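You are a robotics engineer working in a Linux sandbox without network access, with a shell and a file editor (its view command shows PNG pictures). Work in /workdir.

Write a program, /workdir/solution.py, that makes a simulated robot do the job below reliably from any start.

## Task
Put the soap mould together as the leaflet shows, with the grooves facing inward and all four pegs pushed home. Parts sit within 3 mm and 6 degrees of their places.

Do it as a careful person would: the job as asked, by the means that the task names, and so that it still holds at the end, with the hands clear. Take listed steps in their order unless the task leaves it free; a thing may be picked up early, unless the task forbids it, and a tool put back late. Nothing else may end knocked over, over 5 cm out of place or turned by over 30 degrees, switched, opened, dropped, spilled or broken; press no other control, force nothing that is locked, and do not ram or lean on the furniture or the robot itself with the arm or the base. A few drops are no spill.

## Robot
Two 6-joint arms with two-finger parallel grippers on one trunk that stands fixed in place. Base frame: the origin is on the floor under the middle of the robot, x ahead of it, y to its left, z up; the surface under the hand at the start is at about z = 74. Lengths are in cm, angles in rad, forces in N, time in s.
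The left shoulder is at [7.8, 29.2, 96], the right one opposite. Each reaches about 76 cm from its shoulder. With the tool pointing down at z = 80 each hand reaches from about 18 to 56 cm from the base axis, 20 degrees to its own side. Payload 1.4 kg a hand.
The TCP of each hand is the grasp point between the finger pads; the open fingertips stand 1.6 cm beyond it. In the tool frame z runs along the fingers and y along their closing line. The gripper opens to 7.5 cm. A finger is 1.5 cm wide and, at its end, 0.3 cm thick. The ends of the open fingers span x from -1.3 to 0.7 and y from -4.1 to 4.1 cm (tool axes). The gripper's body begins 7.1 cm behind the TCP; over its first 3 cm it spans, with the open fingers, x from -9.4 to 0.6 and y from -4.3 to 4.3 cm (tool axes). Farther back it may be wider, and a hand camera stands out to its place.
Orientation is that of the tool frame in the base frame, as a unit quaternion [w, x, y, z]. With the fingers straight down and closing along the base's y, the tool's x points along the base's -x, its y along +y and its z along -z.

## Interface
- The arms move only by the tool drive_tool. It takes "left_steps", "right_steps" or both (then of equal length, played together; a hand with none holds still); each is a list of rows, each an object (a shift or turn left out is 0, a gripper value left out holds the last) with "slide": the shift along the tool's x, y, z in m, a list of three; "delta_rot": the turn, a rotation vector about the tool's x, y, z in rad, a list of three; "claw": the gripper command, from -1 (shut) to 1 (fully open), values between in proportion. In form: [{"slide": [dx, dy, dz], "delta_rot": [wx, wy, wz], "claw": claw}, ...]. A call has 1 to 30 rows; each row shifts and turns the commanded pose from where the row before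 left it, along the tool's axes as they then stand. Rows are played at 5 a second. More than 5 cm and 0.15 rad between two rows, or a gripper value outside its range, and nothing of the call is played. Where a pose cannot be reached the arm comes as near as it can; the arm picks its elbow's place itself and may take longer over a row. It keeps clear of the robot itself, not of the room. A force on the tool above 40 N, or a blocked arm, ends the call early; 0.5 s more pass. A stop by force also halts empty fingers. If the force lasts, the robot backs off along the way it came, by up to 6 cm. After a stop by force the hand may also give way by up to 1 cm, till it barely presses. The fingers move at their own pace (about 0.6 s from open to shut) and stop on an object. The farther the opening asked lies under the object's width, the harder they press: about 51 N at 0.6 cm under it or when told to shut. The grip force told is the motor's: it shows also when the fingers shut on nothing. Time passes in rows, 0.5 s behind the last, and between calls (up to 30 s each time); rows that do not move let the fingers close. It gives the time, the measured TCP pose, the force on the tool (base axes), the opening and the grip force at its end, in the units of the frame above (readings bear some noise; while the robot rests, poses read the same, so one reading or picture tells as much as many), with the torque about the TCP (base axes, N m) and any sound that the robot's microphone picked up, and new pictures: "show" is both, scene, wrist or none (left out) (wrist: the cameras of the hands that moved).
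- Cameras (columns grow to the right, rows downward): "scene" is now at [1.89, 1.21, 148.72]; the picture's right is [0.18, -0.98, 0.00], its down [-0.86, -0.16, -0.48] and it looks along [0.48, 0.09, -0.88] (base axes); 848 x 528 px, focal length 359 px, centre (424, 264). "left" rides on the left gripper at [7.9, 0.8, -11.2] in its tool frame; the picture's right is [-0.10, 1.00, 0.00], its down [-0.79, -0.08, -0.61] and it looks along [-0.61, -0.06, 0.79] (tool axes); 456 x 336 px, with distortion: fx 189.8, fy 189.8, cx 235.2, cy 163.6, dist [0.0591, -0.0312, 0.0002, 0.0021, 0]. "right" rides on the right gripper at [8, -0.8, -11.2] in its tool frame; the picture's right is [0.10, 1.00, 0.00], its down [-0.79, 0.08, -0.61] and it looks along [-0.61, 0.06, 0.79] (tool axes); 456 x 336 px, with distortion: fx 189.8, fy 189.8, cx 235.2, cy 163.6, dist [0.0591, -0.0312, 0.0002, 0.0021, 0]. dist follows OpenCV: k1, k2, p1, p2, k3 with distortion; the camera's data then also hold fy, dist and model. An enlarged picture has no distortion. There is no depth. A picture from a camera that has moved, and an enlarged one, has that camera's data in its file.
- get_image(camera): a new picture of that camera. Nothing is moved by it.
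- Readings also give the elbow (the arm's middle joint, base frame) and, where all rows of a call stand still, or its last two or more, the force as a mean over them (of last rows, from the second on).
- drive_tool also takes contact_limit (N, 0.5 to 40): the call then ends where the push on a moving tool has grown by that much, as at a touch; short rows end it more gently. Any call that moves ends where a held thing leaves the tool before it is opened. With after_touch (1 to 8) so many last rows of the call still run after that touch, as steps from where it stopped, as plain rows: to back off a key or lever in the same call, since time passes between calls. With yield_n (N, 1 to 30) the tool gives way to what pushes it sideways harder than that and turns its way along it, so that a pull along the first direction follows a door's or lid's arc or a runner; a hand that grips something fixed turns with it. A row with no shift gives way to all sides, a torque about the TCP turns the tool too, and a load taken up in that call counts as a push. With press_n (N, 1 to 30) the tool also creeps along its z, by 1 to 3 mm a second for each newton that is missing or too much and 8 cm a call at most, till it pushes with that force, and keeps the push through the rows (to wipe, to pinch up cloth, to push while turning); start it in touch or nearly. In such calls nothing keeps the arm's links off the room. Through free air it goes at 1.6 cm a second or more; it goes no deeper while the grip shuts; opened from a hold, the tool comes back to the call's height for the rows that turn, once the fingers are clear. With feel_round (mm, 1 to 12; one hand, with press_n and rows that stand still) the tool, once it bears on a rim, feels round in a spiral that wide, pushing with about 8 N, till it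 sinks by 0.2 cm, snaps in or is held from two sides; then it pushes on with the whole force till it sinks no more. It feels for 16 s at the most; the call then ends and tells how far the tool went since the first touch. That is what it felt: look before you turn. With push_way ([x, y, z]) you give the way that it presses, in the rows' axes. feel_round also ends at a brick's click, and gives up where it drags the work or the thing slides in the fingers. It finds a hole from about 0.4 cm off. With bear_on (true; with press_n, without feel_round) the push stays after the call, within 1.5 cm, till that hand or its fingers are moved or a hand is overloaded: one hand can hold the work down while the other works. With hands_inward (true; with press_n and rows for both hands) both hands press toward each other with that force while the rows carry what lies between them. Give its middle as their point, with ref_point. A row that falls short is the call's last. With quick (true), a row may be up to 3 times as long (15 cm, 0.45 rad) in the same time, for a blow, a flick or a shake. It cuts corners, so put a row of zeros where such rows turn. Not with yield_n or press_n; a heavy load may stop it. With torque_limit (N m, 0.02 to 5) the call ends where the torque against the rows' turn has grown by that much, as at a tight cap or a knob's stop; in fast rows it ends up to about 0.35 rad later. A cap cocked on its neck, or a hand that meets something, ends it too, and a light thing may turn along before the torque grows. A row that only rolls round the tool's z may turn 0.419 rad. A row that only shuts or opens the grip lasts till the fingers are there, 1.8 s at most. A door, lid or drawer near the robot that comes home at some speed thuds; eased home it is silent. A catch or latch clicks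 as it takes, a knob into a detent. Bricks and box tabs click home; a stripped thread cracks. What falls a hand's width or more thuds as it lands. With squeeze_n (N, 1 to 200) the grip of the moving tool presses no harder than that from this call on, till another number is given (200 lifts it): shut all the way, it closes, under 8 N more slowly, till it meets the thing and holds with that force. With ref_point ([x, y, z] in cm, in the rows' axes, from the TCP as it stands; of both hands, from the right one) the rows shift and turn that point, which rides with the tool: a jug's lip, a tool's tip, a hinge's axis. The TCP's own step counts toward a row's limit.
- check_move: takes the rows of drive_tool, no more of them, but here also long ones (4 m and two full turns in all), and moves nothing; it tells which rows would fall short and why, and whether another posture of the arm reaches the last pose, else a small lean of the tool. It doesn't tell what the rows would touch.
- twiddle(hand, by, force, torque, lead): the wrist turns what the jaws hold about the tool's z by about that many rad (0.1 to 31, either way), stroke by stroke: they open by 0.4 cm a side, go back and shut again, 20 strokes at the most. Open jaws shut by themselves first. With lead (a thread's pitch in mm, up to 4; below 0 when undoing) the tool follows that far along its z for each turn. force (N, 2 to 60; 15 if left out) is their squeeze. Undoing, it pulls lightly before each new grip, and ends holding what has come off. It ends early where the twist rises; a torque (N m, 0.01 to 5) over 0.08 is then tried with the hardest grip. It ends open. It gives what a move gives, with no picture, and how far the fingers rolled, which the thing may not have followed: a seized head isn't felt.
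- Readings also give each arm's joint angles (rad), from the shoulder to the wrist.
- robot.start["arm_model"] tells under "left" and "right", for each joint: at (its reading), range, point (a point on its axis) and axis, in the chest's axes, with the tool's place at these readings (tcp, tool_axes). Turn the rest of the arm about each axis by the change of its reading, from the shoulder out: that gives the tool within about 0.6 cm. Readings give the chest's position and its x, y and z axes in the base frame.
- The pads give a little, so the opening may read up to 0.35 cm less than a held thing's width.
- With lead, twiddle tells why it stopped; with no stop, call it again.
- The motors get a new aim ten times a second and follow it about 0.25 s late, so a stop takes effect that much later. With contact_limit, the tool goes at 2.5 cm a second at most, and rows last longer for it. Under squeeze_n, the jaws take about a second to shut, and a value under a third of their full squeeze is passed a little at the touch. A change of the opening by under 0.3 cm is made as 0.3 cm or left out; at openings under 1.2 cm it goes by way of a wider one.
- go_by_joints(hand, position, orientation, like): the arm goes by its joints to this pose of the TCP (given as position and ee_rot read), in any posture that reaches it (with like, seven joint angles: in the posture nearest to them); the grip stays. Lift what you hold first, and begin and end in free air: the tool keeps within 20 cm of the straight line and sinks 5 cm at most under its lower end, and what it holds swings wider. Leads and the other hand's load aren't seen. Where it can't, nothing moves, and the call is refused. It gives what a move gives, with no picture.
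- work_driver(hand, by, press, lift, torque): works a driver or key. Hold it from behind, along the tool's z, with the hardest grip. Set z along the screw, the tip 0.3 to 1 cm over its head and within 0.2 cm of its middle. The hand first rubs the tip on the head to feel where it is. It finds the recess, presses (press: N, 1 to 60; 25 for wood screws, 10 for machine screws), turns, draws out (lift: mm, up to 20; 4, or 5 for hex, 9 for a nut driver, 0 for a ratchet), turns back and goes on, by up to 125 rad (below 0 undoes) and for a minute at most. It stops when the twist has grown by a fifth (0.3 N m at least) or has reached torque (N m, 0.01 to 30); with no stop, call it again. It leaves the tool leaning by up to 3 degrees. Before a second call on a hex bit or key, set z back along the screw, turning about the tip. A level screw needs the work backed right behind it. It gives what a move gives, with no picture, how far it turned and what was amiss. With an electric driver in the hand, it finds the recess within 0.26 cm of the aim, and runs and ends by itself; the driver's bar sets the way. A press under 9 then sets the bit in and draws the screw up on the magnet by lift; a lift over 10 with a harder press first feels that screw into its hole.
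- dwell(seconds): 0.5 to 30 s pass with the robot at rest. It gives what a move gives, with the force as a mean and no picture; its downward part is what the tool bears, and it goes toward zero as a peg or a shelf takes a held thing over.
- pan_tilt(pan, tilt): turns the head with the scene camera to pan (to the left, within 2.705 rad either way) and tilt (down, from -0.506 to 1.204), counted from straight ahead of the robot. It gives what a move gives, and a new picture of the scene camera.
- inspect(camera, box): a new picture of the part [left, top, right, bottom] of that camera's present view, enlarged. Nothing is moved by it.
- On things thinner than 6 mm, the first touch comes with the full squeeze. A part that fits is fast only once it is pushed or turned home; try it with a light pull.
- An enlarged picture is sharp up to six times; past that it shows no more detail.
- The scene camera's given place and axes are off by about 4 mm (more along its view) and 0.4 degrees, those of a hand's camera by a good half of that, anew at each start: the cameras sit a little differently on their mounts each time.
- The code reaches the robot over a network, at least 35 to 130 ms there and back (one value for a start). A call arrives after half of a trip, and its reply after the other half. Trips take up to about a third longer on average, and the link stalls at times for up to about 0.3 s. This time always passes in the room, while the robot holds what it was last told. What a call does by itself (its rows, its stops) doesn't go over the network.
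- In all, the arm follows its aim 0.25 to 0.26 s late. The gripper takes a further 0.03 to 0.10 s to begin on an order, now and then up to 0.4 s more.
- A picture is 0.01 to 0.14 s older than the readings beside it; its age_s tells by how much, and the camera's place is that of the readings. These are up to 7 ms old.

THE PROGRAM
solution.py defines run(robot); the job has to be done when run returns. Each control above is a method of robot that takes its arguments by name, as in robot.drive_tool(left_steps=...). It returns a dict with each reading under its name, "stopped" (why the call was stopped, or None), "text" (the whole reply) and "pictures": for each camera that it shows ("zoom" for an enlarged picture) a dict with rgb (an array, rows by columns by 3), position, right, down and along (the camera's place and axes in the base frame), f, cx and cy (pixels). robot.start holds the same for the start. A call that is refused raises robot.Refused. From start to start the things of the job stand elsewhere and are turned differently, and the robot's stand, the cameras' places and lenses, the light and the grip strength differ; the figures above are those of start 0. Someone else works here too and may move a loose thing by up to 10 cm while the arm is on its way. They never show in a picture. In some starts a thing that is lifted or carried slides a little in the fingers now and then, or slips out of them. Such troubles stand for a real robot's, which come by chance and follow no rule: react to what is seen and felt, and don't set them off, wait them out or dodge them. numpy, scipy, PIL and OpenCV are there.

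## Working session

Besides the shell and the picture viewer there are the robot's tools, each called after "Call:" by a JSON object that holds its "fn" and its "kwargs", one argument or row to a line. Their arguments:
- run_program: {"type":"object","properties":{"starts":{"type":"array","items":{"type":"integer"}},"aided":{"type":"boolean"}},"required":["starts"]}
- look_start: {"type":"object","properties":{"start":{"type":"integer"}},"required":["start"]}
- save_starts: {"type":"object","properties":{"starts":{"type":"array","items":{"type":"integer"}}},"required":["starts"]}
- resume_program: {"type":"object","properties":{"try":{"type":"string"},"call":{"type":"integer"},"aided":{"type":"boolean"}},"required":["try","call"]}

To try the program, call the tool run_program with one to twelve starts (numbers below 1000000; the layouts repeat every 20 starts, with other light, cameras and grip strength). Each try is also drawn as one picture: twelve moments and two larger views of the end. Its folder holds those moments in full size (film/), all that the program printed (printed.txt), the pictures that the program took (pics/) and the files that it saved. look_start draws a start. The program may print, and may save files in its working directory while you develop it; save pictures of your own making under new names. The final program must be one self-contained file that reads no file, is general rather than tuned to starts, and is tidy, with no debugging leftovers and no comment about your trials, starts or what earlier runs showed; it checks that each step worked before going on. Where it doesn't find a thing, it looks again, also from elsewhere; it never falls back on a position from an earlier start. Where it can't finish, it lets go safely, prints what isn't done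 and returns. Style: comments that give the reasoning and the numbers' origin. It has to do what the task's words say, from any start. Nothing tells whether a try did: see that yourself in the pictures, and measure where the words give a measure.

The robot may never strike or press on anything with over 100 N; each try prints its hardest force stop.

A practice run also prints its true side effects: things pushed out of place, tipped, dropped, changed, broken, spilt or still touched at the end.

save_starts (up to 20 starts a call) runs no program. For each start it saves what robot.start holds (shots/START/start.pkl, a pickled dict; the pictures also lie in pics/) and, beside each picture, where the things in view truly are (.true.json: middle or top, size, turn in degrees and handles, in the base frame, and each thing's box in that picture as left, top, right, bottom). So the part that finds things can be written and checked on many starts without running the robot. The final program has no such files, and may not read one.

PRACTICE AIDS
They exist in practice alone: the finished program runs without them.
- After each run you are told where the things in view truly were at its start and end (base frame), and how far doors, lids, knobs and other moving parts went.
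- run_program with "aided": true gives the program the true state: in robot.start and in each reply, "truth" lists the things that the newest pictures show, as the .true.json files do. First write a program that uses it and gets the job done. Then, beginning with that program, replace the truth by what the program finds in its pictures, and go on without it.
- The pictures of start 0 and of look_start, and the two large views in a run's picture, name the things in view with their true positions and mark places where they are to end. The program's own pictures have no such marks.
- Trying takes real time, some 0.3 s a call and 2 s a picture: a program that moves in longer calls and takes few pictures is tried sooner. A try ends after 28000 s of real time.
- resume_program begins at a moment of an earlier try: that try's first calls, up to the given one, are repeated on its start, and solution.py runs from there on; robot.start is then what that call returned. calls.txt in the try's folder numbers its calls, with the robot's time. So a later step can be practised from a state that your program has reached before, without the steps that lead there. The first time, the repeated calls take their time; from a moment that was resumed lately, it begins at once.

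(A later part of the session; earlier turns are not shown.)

```bash
cd /workdir && cat src/h_plan.py; cat src/c_parts.py
```

```text
# ---------------------------------------------------------------------------
# Planning: which arm takes a part with which grip, and where the part is set
# down on the way if no one grip serves at both ends.
# ---------------------------------------------------------------------------

SAFE_Z = TABLE_Z + 11.2     # hands travel above this; the pegs of the finished mould end 9.2 cm above the table
TRUNK_X, TRUNK_TOP = 17.8, 86.6     # check_move holds a hand back at 16.4 and 86.2, as read; readings may be 2 cm off


class Grip:
    """The hand's pose in a part's frame. `point` of the part comes to lie at `pad` of the tool; `room` is left
    between the part and each open finger. The hand comes from above when the part is turned by `lying`."""

    def __init__(self, point, heading, pitch, width, cost, room=0.7, pad=(-0.3, 0, 0.6), rough=False, lying=None):
        self.flat, self.attitude = lying is not None, np.eye(3) if lying is None else lying
        R = self.attitude.T @ downward(heading, pitch * DEG)
        self.pose, self.point, self.pad = pose(point - R @ pad, R), np.array(point), pad
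        # Met askew, a part takes up more of the opening, by its own width and by the fingers' 1.7 cm.
        self.skew = wrap(2 * heading) / 2 * self.flat
        self.width, self.span = width, width / np.cos(self.skew) + 1.7 * abs(np.tan(self.skew))
        self.opening, self.rough = self.span + 2 * room, rough
        self.name = f"{'flat ' * self.flat}at {point[0]:.0f}, heading {heading / DEG:.0f}, pitch {pitch}"
        # At a pitch of 10 degrees the wrist is right above the fingertips, and a push bends it least.
        self.cost = cost + ((pitch - 10) / 25) ** 2

    def shut_to(self, gap):
        """The hand's pose with the fingers shut. A part met askew turns toward the pads, and their gap tells how far."""
        turn = self.skew * np.interp(gap, [self.width, self.span + 0.01], [1, 0])
        return pose(self.point, rot_exp(-turn * self.attitude[2])) @ pose(-self.point) @ self.pose


def backed_off(T, share=1.0):
    """Where an open hand waits before it takes the pose T: its tips are then a centimetre above the part."""
    up_between_fingers = UP - T[..., :3, 1] * T[..., 2, 1, None]
    return shifted(T, share * (up_between_fingers * 1.2 - T[..., :3, 2] * 2.0))


def tips_below_pad(pitch):
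    """How far the lowest corner of the fingertips lies below a grip's usual pad point."""
    return np.cos(pitch * DEG) + max(0.97 * np.sin(pitch * DEG), -0.09 * np.sin(pitch * DEG))


def hand_shapes(T, opening):
    return [(T, PALM)] + [(T @ pose([0, s * opening / 2, 0]), FINGERS[s]) for s in BOTH]


def gap_between(these, those):
    """Least distance between two lists of (pose, shape)."""
    return min(b.gap(apply(inv(B) @ A, a.points)).min()
               for one, other in ((these, those), (those, these)) for A, a in one for B, b in other)


@functools.lru_cache
def grips_for(kind):
    pitches = range(-20, 46, 5)
    if kind == "peg":
        # When a peg is home, the side board's top is at 5.0 of its height; the fingertips stay 0.55 cm above that.
        return [Grip([0, 0, 5.55 + tips_below_pad(pitch)], 0, pitch, 1.6, 0, room=1.0) for pitch in range(0, 51, 5)]
    (_, _, _), (_, half, top) = SHAPES[kind].bounds
    top, span = {"end board": (5.58, 4), "short divider": (5, 1.2), "long divider": (5, 6)}.get(kind, (top, 10))
    grips = []
    for heading in [0, np.pi] if kind in GROOVES else [0]:
        for x, pitch in itertools.product(np.linspace(-span, span, 5 if span < 5 else 11), pitches):
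            # A batten is so low that the fingertips have to be kept 0.25 cm above its underside.
            grips.append(Grip([x, 0, max(top - 0.9, tips_below_pad(pitch) + 0.25)], heading, pitch, 2 * half,
                              (x / 4) ** 2, room=1.2 if "divider" in kind else 0.7))
    if kind == "end board":
        # A dowel can be taken from any side, and so at full stretch. That is only to bring the board nearer.
        for s, heading, pitch in itertools.product(BOTH, np.arange(0, 360, 15) * DEG, (30, 40, 45, 50)):
            grips.append(Grip([s * DOWEL_Y, 0, 6.45], heading, pitch, 0.84, 6, pad=(0.1, 0, 1.15), rough=True))
    return grips


# Where a lying part offers two parallel faces to the pads: place along it, and their heights in the upright part.
FLAT_SPOTS = {
    "end board": [(x, 0, 5.58) for x in (-2.5, 0, 2.5)] + [(s * 9.6, 2.1, TENON_TOP) for s in BOTH],
    "side board": [(x, 0, 5) for x in range(-14, 15, 2)],
    "long divider": [(x, 0, 5) for x in (-9.8, -4.9, 0, 4.9, 9.8)],
    "short divider": [(x, 0, 5) for x in (-6, -4.5, 0, 4.5, 6)],
    "batten": [(x, 0, 1.3) for x in range(-12, 13, 3)],
}


@functools.lru_cache
def flat_grips_for(kind, skew, roll):
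    """Grips on a part that lies on its side, off square by so many degrees about the upright and about its length."""
    shape, roll, grips = SHAPES[kind], roll * DEG, []
    half = shape.bounds[1, 1]
    if kind == "peg":
        # Its axis lies 0.6 cm above the table, and the fingertips have to reach past that. The head is the last
        # choice, as it is what the other hand needs.
        spots = [([0, 0, z], width, -0.45, (z - 2.5) ** 2, rot_x(roll) @ rot_y(np.pi / 2))
                 for z, width in ((2, 0.85), (3.2, 0.85), (6.4, 1.6))]
    else:
        # The fingertips keep 0.25 cm above the underside if the higher one then still covers 0.35 cm of the edge.
        spots = [([x, 0, (low + high) / 2], high - low, min(0.25 - half, half - 0.35 - abs(roll) * (high - low) / 2),
                  (x / 5) ** 2, rot_x(roll + face * np.pi / 2)) for face in BOTH for x, low, high in FLAT_SPOTS[kind]]
    for (middle, width, tips, cost, lying), heading, pitch in itertools.product(spots, (0, 180), (-30, -15, 0, 15, 30, 40, 50)):
        grips.append(Grip(middle + lying[2] * (tips + tips_below_pad(pitch)), (heading + skew) * DEG, pitch, width,
                          cost + (pitch / 30 / min(2 * half, width)) ** 2, 0.55, rough=bool(skew or roll), lying=lying))
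    return [grip for grip in grips if grip.opening < FULL_OPENING
            and gap_between(hand_shapes(grip.pose, grip.span + 0.5), [(np.eye(4), shape)]) > 0.1]


class Obstacles:
    """Things that a hand or its load must keep clear of; with `built`, also the mould as it will stand."""

    def __init__(self, world, without=(), built=False):
        self.world = world
        if built:
            without = list(without) + [part for part in world.parts if part.kind != "batten"]
        self.things = [(inv((thing.seat or thing).pose), thing.shape) for thing in world.things() if thing not in without]
        if built:
            self.things += [(inv(seat.nominal), SHAPES[seat.kind]) for step in world.steps[:-1] for seat in step]
        self.points = np.vstack([apply(np.linalg.inv(T), shape.points) for T, shape in self.things])

    def gap(self, points):
        """Least distance of the points from the things and the table."""
        least = points[:, 2].min() - TABLE_Z
        for T, shape in self.things:
            own = apply(T, points)
            near = own[((own > shape.bounds[0] - 2) & (own < shape.bounds[1] + 2)).all(1)]
            least = shape.gap(near).min(initial=least)
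        return least

    def room_for_hand(self, T, opening):
        """Clearance of a hand, the space between its fingers included. The rough palm needs 0.5 cm more."""
        own = apply(inv(T), self.points)
        own = own[(abs(own[:, 1]) < 7) & (own[:, 2] < 3) & (abs(own[:, 0]) < 12)]
        folded = np.c_[own[:, 0], np.maximum(abs(own[:, 1]) - opening / 2, 0.14), own[:, 2]]
        tips = FINGERS[1].vertices + [0, opening / 2, 0]
        tips, palm = apply(T, np.vstack([tips, tips * [1, -1, 1]])), apply(T, PALM.vertices)
        outline = np.vstack([tips, palm])
        from_other = self.world.charted(self.world.from_other, outline[outline[:, 2] < TABLE_Z + 20]).min(initial=9)
        from_trunk = (palm[:, ::2] - [TRUNK_X, TRUNK_TOP]).max(1).min()
        return min(FINGERS[1].gap(folded).min(initial=9), PALM.gap(own[own[:, 2] < -3]).min(initial=9) - 0.5,
                   self.gap(tips), self.gap(palm) - 0.5, from_other - 0.5, from_trunk)

    def lets_in(self, T, opening, margin):
        """Whether a hand can come down to T. Heights are known better than places, so it is tried a little higher."""
        return all(self.room_for_hand(at, opening) > margin
                   for at in (shifted(T, UP * max(margin - 0.05, 0)), backed_off(T, 0.5), backed_off(T)))

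    def room_for_part(self, T, shape):
        own = apply(inv(T), self.points)
        near = own[((own > shape.bounds[0] - 2) & (own < shape.bounds[1] + 2)).all(1)]
        return min(shape.gap(near).min(initial=9), self.gap(apply(T, shape.points)))

    def lets_lie(self, T, shape):
        """Whether a shape in the pose T would be clear of all but what it lies on."""
        from_other = self.world.charted(self.world.from_other, apply(T, shape.vertices))
        return self.room_for_part(shifted(T, UP * 0.5), shape) > 0 and from_other.min() > 0

    def bears(self, T, shape):
        """Whether a shape would stay in the pose T: it can't sink, whichever end it dips."""
        middle, across = apply(T, shape.bounds.mean(0)), unit(np.cross(UP, T[:3, 0]))
        sunk = [pose(middle - UP * 0.5, rot_exp(across * s * 0.15)) @ pose(-middle) @ T for s in BOTH]
        return all(self.room_for_part(place, shape) < 0 for place in sunk)

    def rests(self, T, shape, eye):
        """T moved along the line of sight from eye: down to the table, and up to wherever the shape comes clear."""
        sight = eye - apply(T, shape.bounds.mean(0))
        sight /= sight[2]
        lowest = shifted(T, sight * (TABLE_Z - apply(T, shape.vertices)[:, 2].min()))
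        places = np.array([shifted(lowest, sight * rise) for rise in np.arange(0, 9.5, 0.25)])
        clear = np.array([self.room_for_part(place, shape) > -0.1 for place in places])
        return places[np.r_[not clear[1:5].any() or clear[0], clear[1:] & ~clear[:-1]]]


def spare_seats(world, part):
    """Free places where a part stands safely for a while. Dividers and pegs need a slot or a hole."""
    if part.kind in CUES:
        return free_places(world, part)
    return [seat for seat in world.slots + sum(world.steps, [])
            if seat.kind == part.kind and seat.part is None and seat.parent.found]


def free_places(world, part):
    """Places with room for a part on the table; an end board may also stand on the middle of the base."""
    low, high = part.shape.bounds
    line = np.outer(np.linspace(low[0], high[0], 15), [1, 0, 0])
    others = np.vstack([apply(thing.pose, thing.shape.points) for thing in world.things()
                        if thing not in (part, world.base)])
    tree, to_base, seats = cKDTree(others[:, :2]), inv(world.base.pose), []
    for x, y, yaw in itertools.product(range(24, 62, 3), range(-45, 66, 3), np.arange(0, 360, 30) * DEG):
        T = pose([x, y, TABLE_Z], rot_z(yaw))
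        points = apply(T, line)
        on_base = abs(apply(to_base, points))[:, :2]
        if part.kind == "end board" and (on_base[2:-2] < [END_X - 2.5, 8]).all():
            T[2, 3] += BASE_TOP
        elif (on_base < [16.5 + 2.5, 11.5 + 2.5]).all(1).any() or world.charted(world.from_edge, points).min() < 2.5:
            continue
        if world.charted(world.from_other, points).min() > 4 and tree.query(points[:, :2])[0].min() > 3:
            seats.append(Seat(f"a free place at ({x}, {y})", part.kind, None, T))
            # A board that topples may slide on for some 10 cm.
            seats[-1].risk = max(10 - world.charted(world.from_edge, points).min(), 0) / 3
    return seats


def strain(margin):
    """The cost of a pose whose joints are this far from their ends."""
    return np.where(margin > 0.03, (np.maximum(0.35 - margin, 0) / 0.17) ** 2, np.inf)


Hop = collections.namedtuple("Hop", "part arm grip start seat turn cost")


class Planner:
    """Finds the cheapest way for a part into a seat. Costs stand for awkwardness: grips off the middle, a leaning
    hand, joints near their ends, and every setting down, the more so near the table's edge."""

    HOP_COST = 4.0

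    def __init__(self, world, part, goal, margin=0.4, built=False):
        self.world, self.part, self.margin = world, part, margin
        self.obstacles = Obstacles(world, [part], built)
        held = [(arm, arm.grip) for arm in world.arms if arm.load is part]
        self.holds = held + [(arm, grip) for arm in world.arms for grip in grips_for(part.kind)]
        here = part.seat or Seat("its place", part.kind, None, part.pose)
        self.seats, self.costs, self.checked = [], np.zeros((0, len(part.turns), len(self.holds))), set()
        self._add([here, goal])
        if held:
            self.start_with(0)

    def start_with(self, hold):
        """The part is already in this hold, so the first hop has to do with it."""
        self.costs[0] = np.inf
        self.costs[0, 0, hold] = 0
        self.checked.add((0, 0, hold))

    def _add(self, seats):
        turns = np.array([pose(R=rot_z(turn)) for turn in self.part.turns])
        places = np.array([seat.pose for seat in seats])
        drawn = np.array([T[:3, :3] @ seat.approach for T, seat in zip(places, seats)]) * 1.1
        costs, risks = np.zeros((len(seats), len(turns), len(self.holds))), np.array([[seat.risk] for seat in seats])
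        for k, (arm, grip) in enumerate(self.holds):
            hands = places[:, None] @ turns @ grip.pose
            margin = arm.model.margin(hands, shifted(hands, drawn[:, None]), backed_off(hands))
            costs[..., k] = strain(margin) + risks + grip.cost / 2 + self.part.mishaps[arm, grip.name]
            costs[[grip.flat or grip.rough and seat.depth > 0 for seat in seats], :, k] = np.inf
        self.seats, self.costs = self.seats + seats, np.concatenate([self.costs, costs])

    def _clear(self, seat, turn, hold):
        grip, seat = self.holds[hold][1], self.seats[seat]
        T = seat.pose @ pose(R=rot_z(self.part.turns[turn])) @ grip.pose
        if PALM.gap(apply(inv(grip.pose), self.part.shape.points)).min() < 0.8:
            return False
        return self.obstacles.lets_in(T, grip.opening, self.margin)

    def _cheapest(self):
        """Cost and stops (seat, turn, hold) of the cheapest route from the first seat to the second."""
        turn, cost = self.costs.argmin(1), self.costs.min(1)
        reached = np.where(np.arange(len(cost)) == 0, 0.0, np.inf)
        routes, best = [[]] * len(cost), (np.inf, [])
        for _ in range(3):
            taken = reached[:, None] + cost
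            source = taken.argmin(0)
            brought = taken.min(0) + cost + self.HOP_COST
            hold, reached = brought.argmin(1), brought.min(1)
            routes = [routes[source[h]] + [(source[h], turn[source[h], h], h), (s, turn[s, h], h)]
                      for s, h in enumerate(hold)]
            best = min(best, (reached[1], routes[1]), key=lambda found: found[0])
        return best

    def _solve(self):
        while True:
            total, stops = self._cheapest()
            if total == np.inf:
                return total, []
            blocked = [stop for stop in stops if stop not in self.checked and not self._clear(*stop)]
            if not blocked:
                return total, stops
            self.checked.update(set(stops) - set(blocked))
            self.costs[tuple(np.transpose(blocked))] = np.inf

    def route(self, relays=True):
        """The hops of the best route, each with the cost of the whole; none if there is no way."""
        total, stops = self._solve()
        if relays and total > 2.5 * self.HOP_COST and len(self.seats) == 2:
            spare = [seat for seat in spare_seats(self.world, self.part) if seat is not self.seats[1]]
            if spare:
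                self._add(spare)
                total, stops = self._solve()
        return [Hop(self.part, *self.holds[hold], self.part.turns[first], self.seats[seat], self.part.turns[last], total)
                for (_, first, hold), (seat, last, _) in zip(stops[::2], stops[1::2])]


def flat_picks(part, arm, obstacles, margin, skew=0, roll=0):
    """The best few hops by which an arm can pick up a lying part."""
    hops = []
    for grip in flat_grips_for(part.kind, skew, roll):
        T = part.pose @ grip.pose
        cost = strain(arm.model.margin(T, backed_off(T))) + grip.cost / 2 + part.mishaps[arm, grip.name]
        if cost < np.inf and obstacles.lets_in(T, grip.opening, margin):
            if not skew or obstacles.lets_lie(T @ inv(grip.shut_to(0)), part.shape):
                hops.append(Hop(part, arm, grip, 0, None, 0, cost))
    return sorted(hops, key=lambda hop: hop.cost)[:12]


def any_pick(world, part):
    """A hop that gets hold of a lying part at all, as squarely as may be; None if there is none."""
    obstacles = Obstacles(world, [part])
    hops = [hop._replace(cost=hop.cost + (skew / 10) ** 2 + (roll / 6) ** 2) for arm in world.arms
            for skew, roll in itertools.product((0, -20, 20, -40, 40), (0, -14, 14))
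            for hop in flat_picks(part, arm, obstacles, 0.0, skew, roll)]
    return min(hops, key=lambda hop: hop.cost, default=None)


class Handover:
    """No one grip both picks a lying part up and stands it on its edge. So one hand takes it across its height and
    holds it out, upright or leaning, and the other takes it from there by its top."""

    WAIT = 3.5          # the empty hand comes and leaves by a pose backed off this many times as far as usual

    def __init__(self, world, part, goal, margin):
        self.world, self.part, self.margin = world, part, margin
        lean = rot_y if part.kind == "peg" else rot_x
        self.places = np.array([pose([x, y, TABLE_Z + z], rot_z(yaw * DEG) @ lean(tilt * DEG)) for x, y, z, yaw, tilt
                                in itertools.product((35, 41, 47), (-12, 0, 12), (18, 24), range(0, 360, 15), range(-60, 61, 15))])
        self.planner = Planner(world, part, goal, margin)
        self.give = self.take = self.place = None

    def _strain(self, arm, hands):
        return strain(arm.model.margin(hands, backed_off(hands, self.WAIT)))

    def _picks(self, arm):
        if self.world.holder(self.part):
            return [Hop(self.part, arm, arm.grip, 0, None, 0, 0.0)] * (arm.load is self.part)
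        return flat_picks(self.part, arm, self.planner.obstacles, self.margin)

    def _options(self):
        """Pairs of holds that meet at some place, with their cost and that of each place."""
        for giver, taker in itertools.permutations(self.world.arms):
            gives = [(hop.cost + self._strain(giver, self.places @ hop.grip.pose), hop) for hop in self._picks(giver)]
            for hold, (arm, grip) in enumerate(self.planner.holds):
                if gives and arm is taker and not grip.rough and grip.cost < 4:
                    for turn in self.part.turns:
                        taking = self._strain(taker, self.places @ pose(R=rot_z(turn)) @ grip.pose)
                        taking += grip.cost + self.part.mishaps[arm, grip.name]
                        for giving, give in gives:
                            best = np.argpartition(giving + taking, range(6))[:6]
                            yield (giving + taking)[best[0]], give, hold, turn, best

    def _passes(self, hop, place, others):
        """Whether a hand keeps clear of the others, and of the table, on its way between a grip and its rest."""
        T = place @ pose(R=rot_z(hop.start)) @ hop.grip.pose
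        model, opening = hop.arm.model, hop.grip.opening
        waiting = model.joints_for(backed_off(T, self.WAIT))
        near = [backed_off(T, share) for share in (0, 1, 2)]
        far = [model.pose_at(q) for q in np.linspace(waiting, hop.arm.resting, 14)]
        return (model.margin(backed_off(T, self.WAIT)) > 0.03
                and all((apply(at, PALM.vertices).min(0) > [TRUNK_X, -99, SAFE_Z + 1]).all() for at in (T, far[0]))
                and all(gap_between(hand_shapes(at, opening), others[1:]) > 1.0 for at in near)
                and all(gap_between(hand_shapes(at, opening), others) > 2.5 for at in far))

    def plan(self):
        """Choose both grips and the meeting place. Returns whether there is a way."""
        usable = functools.lru_cache(lambda hold: self.planner.start_with(hold) or bool(self.planner.route()))
        for cost, give, hold, turn, places in sorted(self._options(), key=lambda option: option[0])[:1500]:
            take = Hop(self.part, *self.planner.holds[hold], turn, None, 0, cost)

            def shapes(hop, place):
                return [(place, self.part.shape)] + hand_shapes(place @ pose(R=rot_z(hop.start)) @ hop.grip.pose, hop.grip.opening)

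            if cost < np.inf and gap_between(shapes(give, np.eye(4))[1:], shapes(take, np.eye(4))[1:]) > 1.0 and usable(hold):
                for place in self.places[places]:
                    if self._passes(give, place, shapes(take, place)) and self._passes(take, place, shapes(give, place)):
                        self.give, self.take, self.place = give, take, place
                        return True
        return False


class Pull:
    """Draws a low thing nearer that is out of a grip's reach: the open fingers, which reach farther when they lean
    outward, go down behind its long side and come back. The hand is at `along` of that side. Rolled by a quarter
    turn and shut, it guides the thing less well, but reaches 3 cm farther and keeps its camera off the table."""

    BEHIND = 0.9        # between the fingers and the thing when they go down
    TIP_HEIGHT = 0.45

    def __init__(self, thing, arm, along, pitch, roll):
        self.thing, self.arm, self.along, self.pitch, self.roll = thing, arm, along, pitch * DEG, roll
        self.opening, self.distance = 0.0 if roll else FULL_OPENING, 0.0
        self.side = np.sign(apply(inv(thing.pose), ARM_ROOT[arm.side])[1])

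    @property
    def way(self):
        return self.thing.pose[:3, 1] * self.side

    def hand(self, drawn=0.0):
        """The hand's pose when the fingers have come this far beyond their first touch."""
        _, half, height = self.thing.shape.bounds[1]
        R = downward(np.arctan2(self.way[1], self.way[0]), self.pitch) @ rot_z(self.roll * np.pi / 2)
        corner = [0.14, -0.45 * self.roll] if self.roll else [FINGER_FRONT, 0]
        behind = half + (height - self.TIP_HEIGHT) * np.tan(self.pitch) - drawn
        tip = apply(self.thing.pose, [self.along, -self.side * behind, self.TIP_HEIGHT])
        return pose(tip - R @ [*corner, FINGER_SECTIONS[0][0]], R)

    def outcome(self, drawn):
        """Where the thing slides to. Pulled off its middle it also turns, against friction that acts on average a
        quarter of its length from the middle."""
        lever = np.sign(self.along) * max(abs(self.along) - self.opening / 2, 0)
        spread = (self.thing.shape.bounds[1, 0] / 2) ** 2
        T = self.thing.pose
        return nudged(T, np.r_[self.way * spread, 0, 0, self.side * lever] * drawn / (spread + lever**2))

    def extend(self, world, most):
        """Find how far the thing can be drawn. Returns that distance."""
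        for_hand, for_thing = Obstacles(world), Obstacles(world, world.group(self.thing))
        start = self.hand(-self.BEHIND)
        if self.arm.model.margin(start, shifted(start, UP * 3)) < 0.06 or for_hand.room_for_hand(start, self.opening) < 0.25:
            return 0.0
        for drawn in np.arange(1, most + 0.1, 0.5):
            hand, T = self.hand(drawn), shifted(self.outcome(drawn), UP)
            if self.arm.model.margin(hand) < 0.06 or for_thing.room_for_hand(hand, self.opening) < 0.25 \
                    or for_thing.room_for_part(T, self.thing.shape) < 0.7 \
                    or world.charted(world.from_edge, apply(T, self.thing.shape.vertices)).min() < 1:
                break
            self.distance = drawn
        return self.distance


def pulls_for(world, thing, most):
    """For each arm, place along the thing and roll, the most upright pull that is worth while."""
    places, rolls = ([0], [0]) if thing is world.base else ([-12, -9, -6, 0, 6, 9, 12], [0, -1, 1])
    found = []
    for arm, along, roll in itertools.product(world.arms, places, rolls):
        pulls = (Pull(thing, arm, along, pitch, roll) for pitch in range(15, 56, 5))
        found += itertools.islice((pull for pull in pulls if pull.extend(world, most) >= 2), 1)
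    return found
# ---------------------------------------------------------------------------
# The parts. Each has x along its length, grooves facing +y and its origin in
# the middle of its underside. The sizes were measured by fitting these models
# to enlarged pictures.
# ---------------------------------------------------------------------------

BASE_TOP, POCKET_DEPTH = 1.8, 0.6
END_X, SIDE_Y = 12.92, 8.1             # middles of the mounted end and side boards
LONG_Y, SHORT_X = (-2.555, 2.555), (-7.368, -2.456, 2.456, 7.368)
PEG_Y, DOWEL_Y = 9.32, 5.1
TENON_TOP = 4.08                       # above the end board's underside
RACK_FLOOR, BLOCK_FLOOR, BLOCK_TOP = 0.6, 0.5, 2.75
SHORT_SLOTS, LONG_SLOTS = (-5.55, -1.85, 1.85, 5.55), (-2.1, 2.1)
BOTH = (-1, 1)


def end_board():
    shape = Shape(PALE_WOOD).blocks(
        [box(-7.41, 7.41, -0.9, 0.9, 0, 5.58), box(-10.59, 10.59, -0.9, 0.9, 2.1, TENON_TOP)],
        [box(x - 0.325, x + 0.325, 0.5, 1, -1, 6) for x in LONG_Y])
    for s in BOTH:
        root = corners(box(s * 10.59, s * 10.59, -0.9, 0.9, 2.1, TENON_TOP))[[0, 1, 3, 2]]
        tip = corners(box(s * 11, s * 11, -0.68, 0.68, 2.31, 3.87))[[0, 1, 3, 2]]
        shape.hull(np.vstack([root, tip])).loop(tip).edges.extend(np.stack([root, tip], 1))
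        shape.bore(s * PEG_Y, 0, TENON_TOP, 0.5)
        shape.turned(s * DOWEL_Y, 0, [(5.58, 0.42), (6.6, 0.42), (7.2, 0.25)], [2])
    return shape.done()


def rack(length, slots):
    width = slots[-1] + 1.58
    return Shape(RACK_WOOD).blocks([box(-length / 2, length / 2, -width, width, 0, 1.95)],
                                   [box(-9, 9, y - 0.37, y + 0.37, RACK_FLOOR, 3) for y in slots]).done()


def peg_block():
    shape = Shape(RACK_WOOD).blocks([box(-1.8, 1.8, -7, 7, 0, BLOCK_TOP)])
    for y in SHORT_SLOTS:
        shape.bore(0, y, BLOCK_TOP, 0.55)
    return shape.done()


SHAPES = {
    "base": Shape(RED_WOOD).blocks(
        [box(-16.5, 16.5, -11.5, 11.5, 0, BASE_TOP)],
        [box(s * END_X - 0.96, s * END_X + 0.96, -7.49, 7.49, BASE_TOP - POCKET_DEPTH, 2) for s in BOTH]).done(),
    "end board": end_board(),
    "side board": Shape(BROWN_WOOD).blocks(
        [box(-15.5, 15.5, -0.7, 0.7, 0, 5)],
        [box(x - 0.325, x + 0.325, 0.3, 1, -1, 6) for x in SHORT_X]
        + [box(s * END_X - 0.99, s * END_X + 0.99, -1, 1, 1.42, 3.6) for s in BOTH]).done(),
    "peg": Shape(DARK_WOOD).turned(
        0, 0, [(0, 0.24), (0.55, 0.425), (5.6, 0.425), (5.6, 0.8), (7.19, 0.8), (7.4, 0.6)], [0, 3, 5]).done(),
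    "long divider": Shape(WHITE).blocks(
        [box(-12.3, 12.3, -0.235, 0.235, 0, 5)], [box(x - 0.35, x + 0.35, -1, 1, 2.43, 6) for x in SHORT_X], False).done(),
    "short divider": Shape(WHITE).blocks(
        [box(-7.7, 7.7, -0.235, 0.235, 0, 5)], [box(x - 0.35, x + 0.35, -1, 1, -1, 2.57) for x in LONG_Y], False).done(),
    "batten": Shape(DARK_WOOD).blocks([box(-14.5, 14.5, -1, 1, 0, 1.3)])
    .bore(-END_X, 0, 1.3, 0.49).bore(END_X, 0, 1.3, 0.49).done(),
    "long rack": rack(14, LONG_SLOTS),
    "short rack": rack(10, SHORT_SLOTS),
    "peg block": peg_block(),
}


# ---------------------------------------------------------------------------
# The robot's own shape, read off pictures of it: good to a millimetre at the
# fingertips and to about a centimetre up the arm.
# ---------------------------------------------------------------------------

FINGER_FRONT = 0.67
FINGER_SECTIONS = (   # z, back edge in x, thickness
    (1.6, -0.39, 0.28), (0.6, -1.36, 0.47), (-0.6, -2.21, 0.65), (-2.0, -3.11, 1.13),
    (-4.3, -6.3, 2.15), (-5.4, -9.4, 2.5), (-7.2, -9.4, 2.5))


def finger(side):
    """One finger, with its pad in the plane y = 0 and its back toward side * y."""
    shape = Shape(ROBOT)
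    cuts = [corners(box(back, FINGER_FRONT, 0, side * thick, z, z)) for z, back, thick in FINGER_SECTIONS]
    for a, b in zip(cuts, cuts[1:]):
        shape.hull(np.vstack([a, b]))
    # Its outline as the hand's camera sees it: down the outer front edge, round the tip, up the pad's back edge.
    near_tip = FINGER_SECTIONS[:4]
    outline = np.array([(FINGER_FRONT, side * thick, z) for z, _, thick in near_tip[::-1]]
                       + [(FINGER_FRONT, 0, near_tip[0][0])] + [(back, 0, z) for z, back, _ in near_tip])
    shape.edges.extend(np.stack([outline[:-1], outline[1:]], 1))
    return shape.done()


def link(*boxes):
    shape = Shape(ROBOT)
    for b in boxes:
        shape.blocks([b])
    return shape


FINGERS = {side: finger(side) for side in BOTH}
PALM = link(box(-9.4, 0.7, -4.3, 4.3, -9.2, -6.3), box(7, 9.9, -2.1, 2.1, -13.2, -10.2),
            box(-2, 8, -1.5, 1.5, -12.7, -11.4), box(-9.4, -6, -2, 2, -11.5, -9)
            ).hull(np.vstack([ring(-4.4, 0, -9, 3.1, 8), ring(-4.4, 0, -17, 3.1, 8)])).done()
WRIST = link(box(-4, 4, -4.2, 4.2, -3.8, 10.5), box(-9.5, -4, -3.4, 3.4, 2, 11)).done()
FOREARM_LINK = link(box(-4.5, 4.5, -3.8, 3.8, 4, FOREARM), box(-6, 5, -5.5, 5.5, -4.5, 7)).done()
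UPPER_LINK = link(box(-4, 4, -5, 5, -4, UPPER_ARM)).done()
```

```bash
cd /workdir && grep -n "short divider" runs/043_start6021/log.txt | head -8 | cut -c1-220; n=$(grep -n "HOP short divider" runs/043_start6021/log.txt | head -1 | cut -d: -f1); sed -n "$((n-12)),$((n+32))p" runs/043_start6021/log.txt | cut -c1-200
```

```text
411:1260 STATE 512 open ['short divider at (-7, 0)'] 4
423:1286 STATE 524 open ['short divider at (-7, 0)'] 4
424:1286 STATE 524 open ['short divider at (-7, 0)'] 4
425:1287 HOP short divider 1 right at 0, heading 0, pitch 35 -> short divider at (7, 0) 5.34 1
461:1392 let go short divider 1 [-0.01 -0.01  0.00 | 0.3 -0.0 -0.1]
462:1392 STATE 574 open ['short divider at (-7, 0)'] 3
463:1392 HOP short divider 2 right at 1, heading 0, pitch 20 -> short divider at (2, 0) 4.30 1
527:1682 TROUBLE the short divider 2 does not go into its seat 
1285 examined end board 1 0.60 348 0.06 [-0.01 -0.03  0.04 | 0.1  0.1  0.0]
1285 examined end board 2 0.59 382 0.07 [-0.02 -0.03  0.04 |-0.0 -0.2  0.3]
1286 examined side board 1 0.33 547 0.02 [-0.02  0.02  0.01 | 0.5  0.0 -0.1]
1286 examined side board 2 0.48 929 0.07 [ 0.01 -0.08  0.00 |-0.5 -0.0 -0.0]
1286 examined peg 1 0.39 30 0.17 [ 0.01 -0.00  0.17 | 0.1  0.2  0.0]
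1286 examined peg 2 0.44 36 0.15 [ 0.01  0.02  0.15 |-0.3  0.1 -0.0]
1286 examined peg 3 0.39 30 0.16 [ 0.01 -0.01  0.16 | 0.2  0.3  0.0]
1286 examined peg 4 0.34 35 0.01 [-0.02  0.00  0.01 |-0.1 -0.4 -0.0]
1286 examined long divider 1 0.42 1215 0.15 [-0.06 -0.02  0.10 |-0.4  0.2 -0.1]
1286 examined long divider 2 0.42 1211 0.15 [-0.08 -0.02  0.12 |-0.3  0.2 -0.1]
1286 STATE 524 open ['short divider at (-7, 0)'] 4
1286 STATE 524 open ['short divider at (-7, 0)'] 4
1287 HOP short divider 1 right at 0, heading 0, pitch 35 -> short divider at (7, 0) 5.34 1
1294    move r 17 open 2.9 gap 2.84 by [24.59 14.61 -11.25] lag [ 0.02 -0.07 -0.03 | 0.4  0.1 -0.2] F [-2, 1, 0] 
1296    look 116 r un 175 sup 0.58 0.63 low 0.40 hand [ 0.08 -0.11  0.03 | 0.2  0.1  0.3] short rack [ 0.02 -0.01  0.00 |-0.0  0.0  0.0] 0.40
1298    move r 3 gap 2.84 by [-0.05 0.12 -5.05] lag [ 0.19 -0.06  0.07 |-0.2 -0.0 -0.0] F [0, -1, 2] 
1301    look 117 r un 5 sup 0.50 0.62 low 0.41 hand [-0.07 -0.02 -0.01 | 0.1 -0.0 -0.1] short rack [-0.00  0.00 -0.00 |-0.0  0.0 -0.0] 0.41
1303    move r 4 gap 2.84 by [0.89 0.20 -2.94] lag [ 0.03  0.08  0.04 |-0.3  0.1  0.2] F [-1, 0, 0] 
1306    look 118 r un 3 sup 0.45 0.60 low 0.41 hand [ 0.02 -0.00 -0.03 |-0.0 -0.0  0.0] short rack [ 0.00  0.01 -0.00 |-0.0  0.0  0.0] 0.41
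1308    move r 2 open 0.0 gap 0.40 by [-0.03 -0.08 -0.04] lag [ 0.09  0.11  0.10 |-0.0  0.1  0.2] F [1, 0, 0] 
1311    move r 4 gap 0.40 by [-0.05 -0.02 2.02] lag [-0.02  0.13 -0.06 |-0.1  0.1 -0.0] F [0, 0, -1] 
1322    move r 28 gap 0.40 by [-0.52 55.26 8.87] lag [-0.09  0.30  0.19 | 0.2  0.3  0.1] F [1, 2, 1] 
1327    look 119 r un 62 sup 0.50 0.57 0.50 0.40 low 0.37 hand [-0.02  0.02 -0.11 |-0.3  0.4 -0.3] grasp [ 0.06  0.01 -0.14 | 0.2 -0.3  0.1] 0.40
1331    move r 3 gap 0.40 by [0.17 -0.30 -3.89] lag [-0.05  0.12 -0.08 |-0.1  0.4 -0.0] F [0, 2, 1] 
1336    look 120 r un 4 sup 0.52 0.55 0.43 0.39 low 0.35 hand [ 0.06  0.07 -0.06 | 0.0  0.0 -0.1] grasp [-0.00  0.01  0.01 |-0.2 -0.1 -0.0] 0.41
1339    move r 2 gap 0.40 by [0.12 -0.21 -0.63] lag [-0.11  0.06 -0.05 |-0.2  0.4  0.3] F [2, 2, 0] 
1344    look 121 r un 1 sup 0.50 0.59 0.47 0.40 low 0.34 hand [ 0.00  0.01 -0.02 |-0.1 -0.1  0.0] grasp [-0.00 -0.04  0.05 | 0.0 -0.0  0.0] 0.42
1348    move r 3 gap 0.40 by [0.15 -0.03 -0.71] lag [-0.04  0.01  0.07 |-0.1  0.1  0.1] F [-2, -4, -1] 
1352    look 122 r un 1 sup 0.50 0.55 0.45 0.39 low 0.35 hand [-0.08 -0.07  0.03 | 0.1  0.1  0.1] grasp [ 0.00  0.05 -0.04 |-0.1  0.1  0.3] 0.43
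1352 stage 4.45 try 0 short 4.53 [-0.06 -0.04 -0.03 |-0.0  0.1  0.4] [-2.30 -3.70 -0.90]
1356    move r 4 gap 0.40 by [-0.04 0.01 -0.99] lag [ 0.03  0.03  0.16 | 0.1  0.3 -0.2] F [0, 0, -1] 
1360    look 123 r un 1 sup 0.50 0.55 0.46 0.40 low 0.36 hand [ 0.00 -0.02 -0.01 | 0.0 -0.0  0.1] grasp [ 0.00  0.00 -0.01 | 0.0 -0.1 -0.1] 0.46
1361 stage 3.59 try 0 short 3.71 [-0.07 -0.03 -0.09 |-0.0 -0.0  0.2] [0.10 -0.50 -0.60]
1364    move r 4 gap 0.40 by [-0.01 0.00 -1.03] lag [ 0.06 -0.00  0.15 | 0.0  0.2 -0.1] F [0, 1, 0] 
1364 stage 2.73 try 0 short 2.83 [-0.10 -0.04 -0.03 |-0.0  0.1  0.3] [-0.40 0.60 0.30]
1366    move r 4 gap 0.40 by [-0.07 0.02 -1.01] lag [-0.08 -0.01  0.11 |-0.1  0.2 -0.0] F [2, 2, 0] 
1366 stage 1.88 try 0 short 1.93 [ 0.03 -0.06 -0.08 | 0.1  0.1  0.1] [1.60 2.40 -0.50]
1369    move r 4 gap 0.40 by [0.07 0.02 -0.97] lag [-0.00 -0.04  0.06 | 0.0  0.1 -0.1] F [-1, -2, 0] 
1369 stage 1.02 try 0 short 1.02 [-0.00 -0.09  0.01 |-0.0 -0.0  0.2] [-1.10 -2.10 -0.20]
1371    move r 4 gap 0.40 by [-0.00 0.06 -0.91] lag [-0.04  0.04  0.17 | 0.0  0.1 -0.1] F [1, 2, 0] 
1371 stage 0.16 try 0 short 0.28 [-0.03 -0.00 -0.11 |-0.0 -0.0  0.2] [1.00 2.20 0.40]
1374    move r 2 gap 0.40 by [0.03 -0.03 -0.66] lag [ 0.04 -0.01  0.49 |-0.1 -0.1 -0.2] F [0, -3, 5] 
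1379    look 124 r un 4 sup 0.48 0.49 0.49 0.40 low 0.29 hand [ 0.04  0.02 -0.09 | 0.1 -0.1  0.1] grasp [ 0.00 -0.01  0.00 |-0.1  0.1  0.0] 0.54
1379 stage -0.33 try 0 short 0.19 [-0.25  0.01 -0.41 |-0.1 -0.3  0.1] [-0.40 -3.00 4.80]
1385    move r 1 gap 0.43 by [0.00 -0.04 -0.12] lag [ 0.18  0.14  0.24 | 0.1 -0.2 -0.2] F [-2, -3, -2] 
```

```bash
cd /workdir && cat src/f_arm.py
```

```text
# ---------------------------------------------------------------------------
# One arm. Its readings come from the motors and are some degrees off, so it
# learns their faults from the cameras and takes its goals as true poses.
# ---------------------------------------------------------------------------

class Trouble(Exception):
    """A step did not go as planned."""


FULL_OPENING = 7.5


def camera_pose(picture):
    u, _, v = np.linalg.svd(np.c_[picture["right"], picture["down"], picture["along"]])
    return pose(picture["position"], u @ v)


class Kinematics:
    """Where a hand truly is at given joint readings. The faults are the zeros of the six joints, the shoulder's
    place as the head camera sees it, and the hand's place on the wrist; they explain all but SCATTER."""

    SPREAD = np.r_[np.array([1, 1, 1, 2.5, 2, 2]) * DEG, doubt_of(0.7, 0.6), doubt_of(0.15, 0.3)]
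    SCATTER = doubt_of(0.1, 0.25)

    def __init__(self, side):
        self.side, self.root = side, pose(ARM_ROOT[side])
        self.faults, self.knowledge = np.zeros(18), np.diag(self.SPREAD**-2.0)
        self.rest = np.eye(4)       # what the faults left unexplained at the last look

    def _ends(self, faults):
        return self.root @ stepped(faults[6:12]) @ inv(self.root), stepped(faults[12:]) @ self.rest

    def pose_at(self, q, change=0):
        faults = self.faults + change
        before, after = self._ends(faults)
        return before @ tool_pose(self.side, q + faults[:6]) @ after

    def joints_for(self, T):
        """The joint readings at which the hand truly has the pose T; T may be an array of poses."""
        before, after = self._ends(self.faults)
        return joints_for(self.side, inv(before) @ T @ inv(after)) - self.faults[:6]

    @property
    def ranges(self):
        """The lowest and highest joint readings. The joints' ends bind both the readings and the true angles."""
        return JOINT_LOW - np.minimum(self.faults[:6], 0), JOINT_HIGH - np.maximum(self.faults[:6], 0)

    def margin(self, *poses, least_bend=0.2):
        """How near a joint comes to its end in these poses, each of which may be an array of them. The nearly
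        straight elbow counts as an end."""
        q, (low, high) = self.joints_for(np.array(poses)), self.ranges
        room = np.minimum(q - low, high - q)
        room[..., 2] = np.minimum(0.5 * (q[..., 2] - FOREARM_BEND - least_bend), room[..., 2])
        return room.min((0, -1))

    def _slopes(self, q):
        T = self.pose_at(q)
        return np.array([own_step(T, self.pose_at(q, change)) for change in 1e-3 * np.eye(18)]).T / 1e-3

    def doubt(self, q):
        J = self._slopes(q)
        return np.sqrt(np.diag(J @ np.linalg.solve(self.knowledge, J.T)))

    def learn(self, q, T, weight):
        """A step of a Kalman filter; the more surprising the measured pose T is, the less it counts."""
        self.rest = np.eye(4)
        J, miss = self._slopes(q), own_step(self.pose_at(q), T)
        surprise = miss @ np.linalg.solve(J @ np.linalg.solve(self.knowledge, J.T) + np.diag(self.SCATTER**2), miss)
        gain = J.T / self.SCATTER**2 * weight / (1 + surprise / 20)
        self.knowledge += gain @ J
        self.faults += np.linalg.solve(self.knowledge, gain @ miss)
        self.rest = inv(self.pose_at(q)) @ T


class Arm:
    ROW_CM, ROW_RAD = 3.5, 0.13     # a little under the limits of drive_tool

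    def __init__(self, robot, side):
        self.robot, self.side = robot, side
        self.sign = 1 if side == "left" else -1
        self.resting = np.array([self.sign * 1.35, 0.1, 1.7, 1.3, 0, 0])    # swung out of the head camera's view
        self.hand = Node(side + " hand", np.eye(4), PALM)
        self.fingers = [Node("finger", np.eye(4), FINGERS[s], self.hand) for s in BOTH]
        self.grasp = Node("grasp", np.eye(4), parent=self.hand)     # a load rides on this point between the pads
        self.links = [Node("link", np.eye(4), shape) for shape in (UPPER_LINK, FOREARM_LINK, WRIST)]
        self.model, self.unseen = Kinematics(side), 100.0
        self.load = self.grip = self.reading = None
        self.note(robot.start)
        self.start_afresh()
        self.picture = robot.start["pictures"][side]
        self.mount = inv(self.reading) @ camera_pose(self.picture)
        self.camera = Node(side + " camera", self.mount, parent=self.hand)
        self.table, self.acquainted = None, False

    @property
    def body(self):
        return [self.hand] + self.fingers + self.links

    @property
    def lost_load(self):
        """The soft pads make the opening read up to 0.35 cm less than the width of what they hold."""
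        return self.load is not None and self.gap < self.grip.width - min(0.45, 0.6 * self.grip.width)

    def note(self, reply):
        """Take over the readings of a reply."""
        self.stance = {name: list(reply[self.side + key]) for name, key in
                       (("position", "_position"), ("orientation", "_ee_rot"), ("like", "_joint angles"))}
        reading = pose(self.stance["position"], Rotation.from_quat(np.roll(self.stance["orientation"], -1)).as_matrix())
        if self.reading is not None:
            self.unseen += np.dot(apart(self.reading, reading), [1, 20])
        self.reading, self.joints = reading, joints_for(self.side, reading)
        self.gap, self.force = reply[self.side + "_finger_gap"], np.array(reply[self.side + "_ft_force"])
        self.hand.local = self.model.pose_at(self.joints)
        for s, node in zip(BOTH, self.fingers):
            node.local = pose([0, s * self.gap / 2, 0])
        for node, frame in zip(self.links, arm_frames(self.side, self.joints)):
            node.local = frame

    def seen(self):
        """The hand's frame has just been measured. Looks close together tell little that is new."""
        self.model.learn(self.joints, self.hand.pose, min(self.unseen / 30, 1) ** 2 * self.acquainted)
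        self.unseen = 0.0

    def doubt(self):
        """How far the hand may lie from where it is believed; this grows as it moves unseen."""
        return doubt_of(0.12, 0.4) + min(self.unseen / 60, 1) * (doubt_of(0.1, 0.2) + self.model.doubt(self.joints))

    def play(self, poses, opening=None, **options):
        """Drive through poses given as readings. Returns why the arm stopped early, if it did."""
        for first in range(0, len(poses), 30):
            rows = []
            for T in poses[first:first + 30]:
                step = own_step(self.aim, T)
                rows.append({"slide": (step[:3] / 100).tolist(), "delta_rot": step[3:].tolist()})
                if opening is not None:
                    rows[-1]["claw"] = float(np.clip(2 * opening / FULL_OPENING - 1, -1, 1))
                self.aim = T
            reply = self.robot.drive_tool(**{self.side + "_steps": rows}, **options)
            self.note(reply)
            stopped = reply["stopped"] or next((line for line in reply if "out of reach" in line), None)
            if stopped:
                # The robot then commands the pose at which it stands.
                self.start_afresh()
                return stopped
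        return None

    def start_afresh(self):
        self.aim, self.trim = self.reading, np.zeros(6)

    def give_way(self):
        """Command the pose at which the hand stands. Rows can't do that, as they only tell changes, and the robot
        cuts a command short without saying so where the arm would meet its body."""
        self.start_afresh()
        with contextlib.suppress(self.robot.Refused):
            self.note(self.robot.go_by_joints(hand=self.side, **self.stance))

    def spaced(self, along, row_cm=ROW_CM):
        """Poses along a curve from 0 to 1, starting and ending gently, as few as the row limits allow."""
        count = 1
        while True:
            share = np.linspace(0, 1, count + 1)
            poses = [along(s) for s in (share + share**2 * (3 - 2 * share)) / 2]
            worst = (np.array([apart(a, b) for a, b in zip(poses, poses[1:])]) / [row_cm, self.ROW_RAD]).max()
            if worst <= 1:
                return poses[1:]
            count = max(count + 1, int(count * worst))

    def straight(self, start, goal, row_cm=ROW_CM):
        step = step_between(start, goal)
        return self.spaced(lambda share: nudged(start, step * share), row_cm)

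    def swung(self, start, goal):
        """Poses between two sets of joint angles; unlike a straight line they are all within reach."""
        return self.spaced(lambda share: tool_pose(self.side, start + (goal - start) * share))

    def command_for(self, T):
        return nudged(tool_pose(self.side, self.model.joints_for(T)), self.trim)

    def move(self, *goals, row_cm=1.0, **options):
        """Move in straight lines through true poses."""
        poses = [self.aim]
        for goal in goals:
            poses += self.straight(poses[-1], self.command_for(goal), row_cm)
        return self.play(poses[1:], **options)

    def learn_sag(self):
        """Call with the hand free. Each move ends some 0.5 mm off at random, so only a part of the lag is lasting."""
        lag = step_between(self.reading, self.aim)
        if np.linalg.norm(lag[:3]) < 0.7:
            self.trim += 0.35 * (lag - self.trim)

    def set_opening(self, opening):
        return self.play([self.aim] * 2, opening)
```

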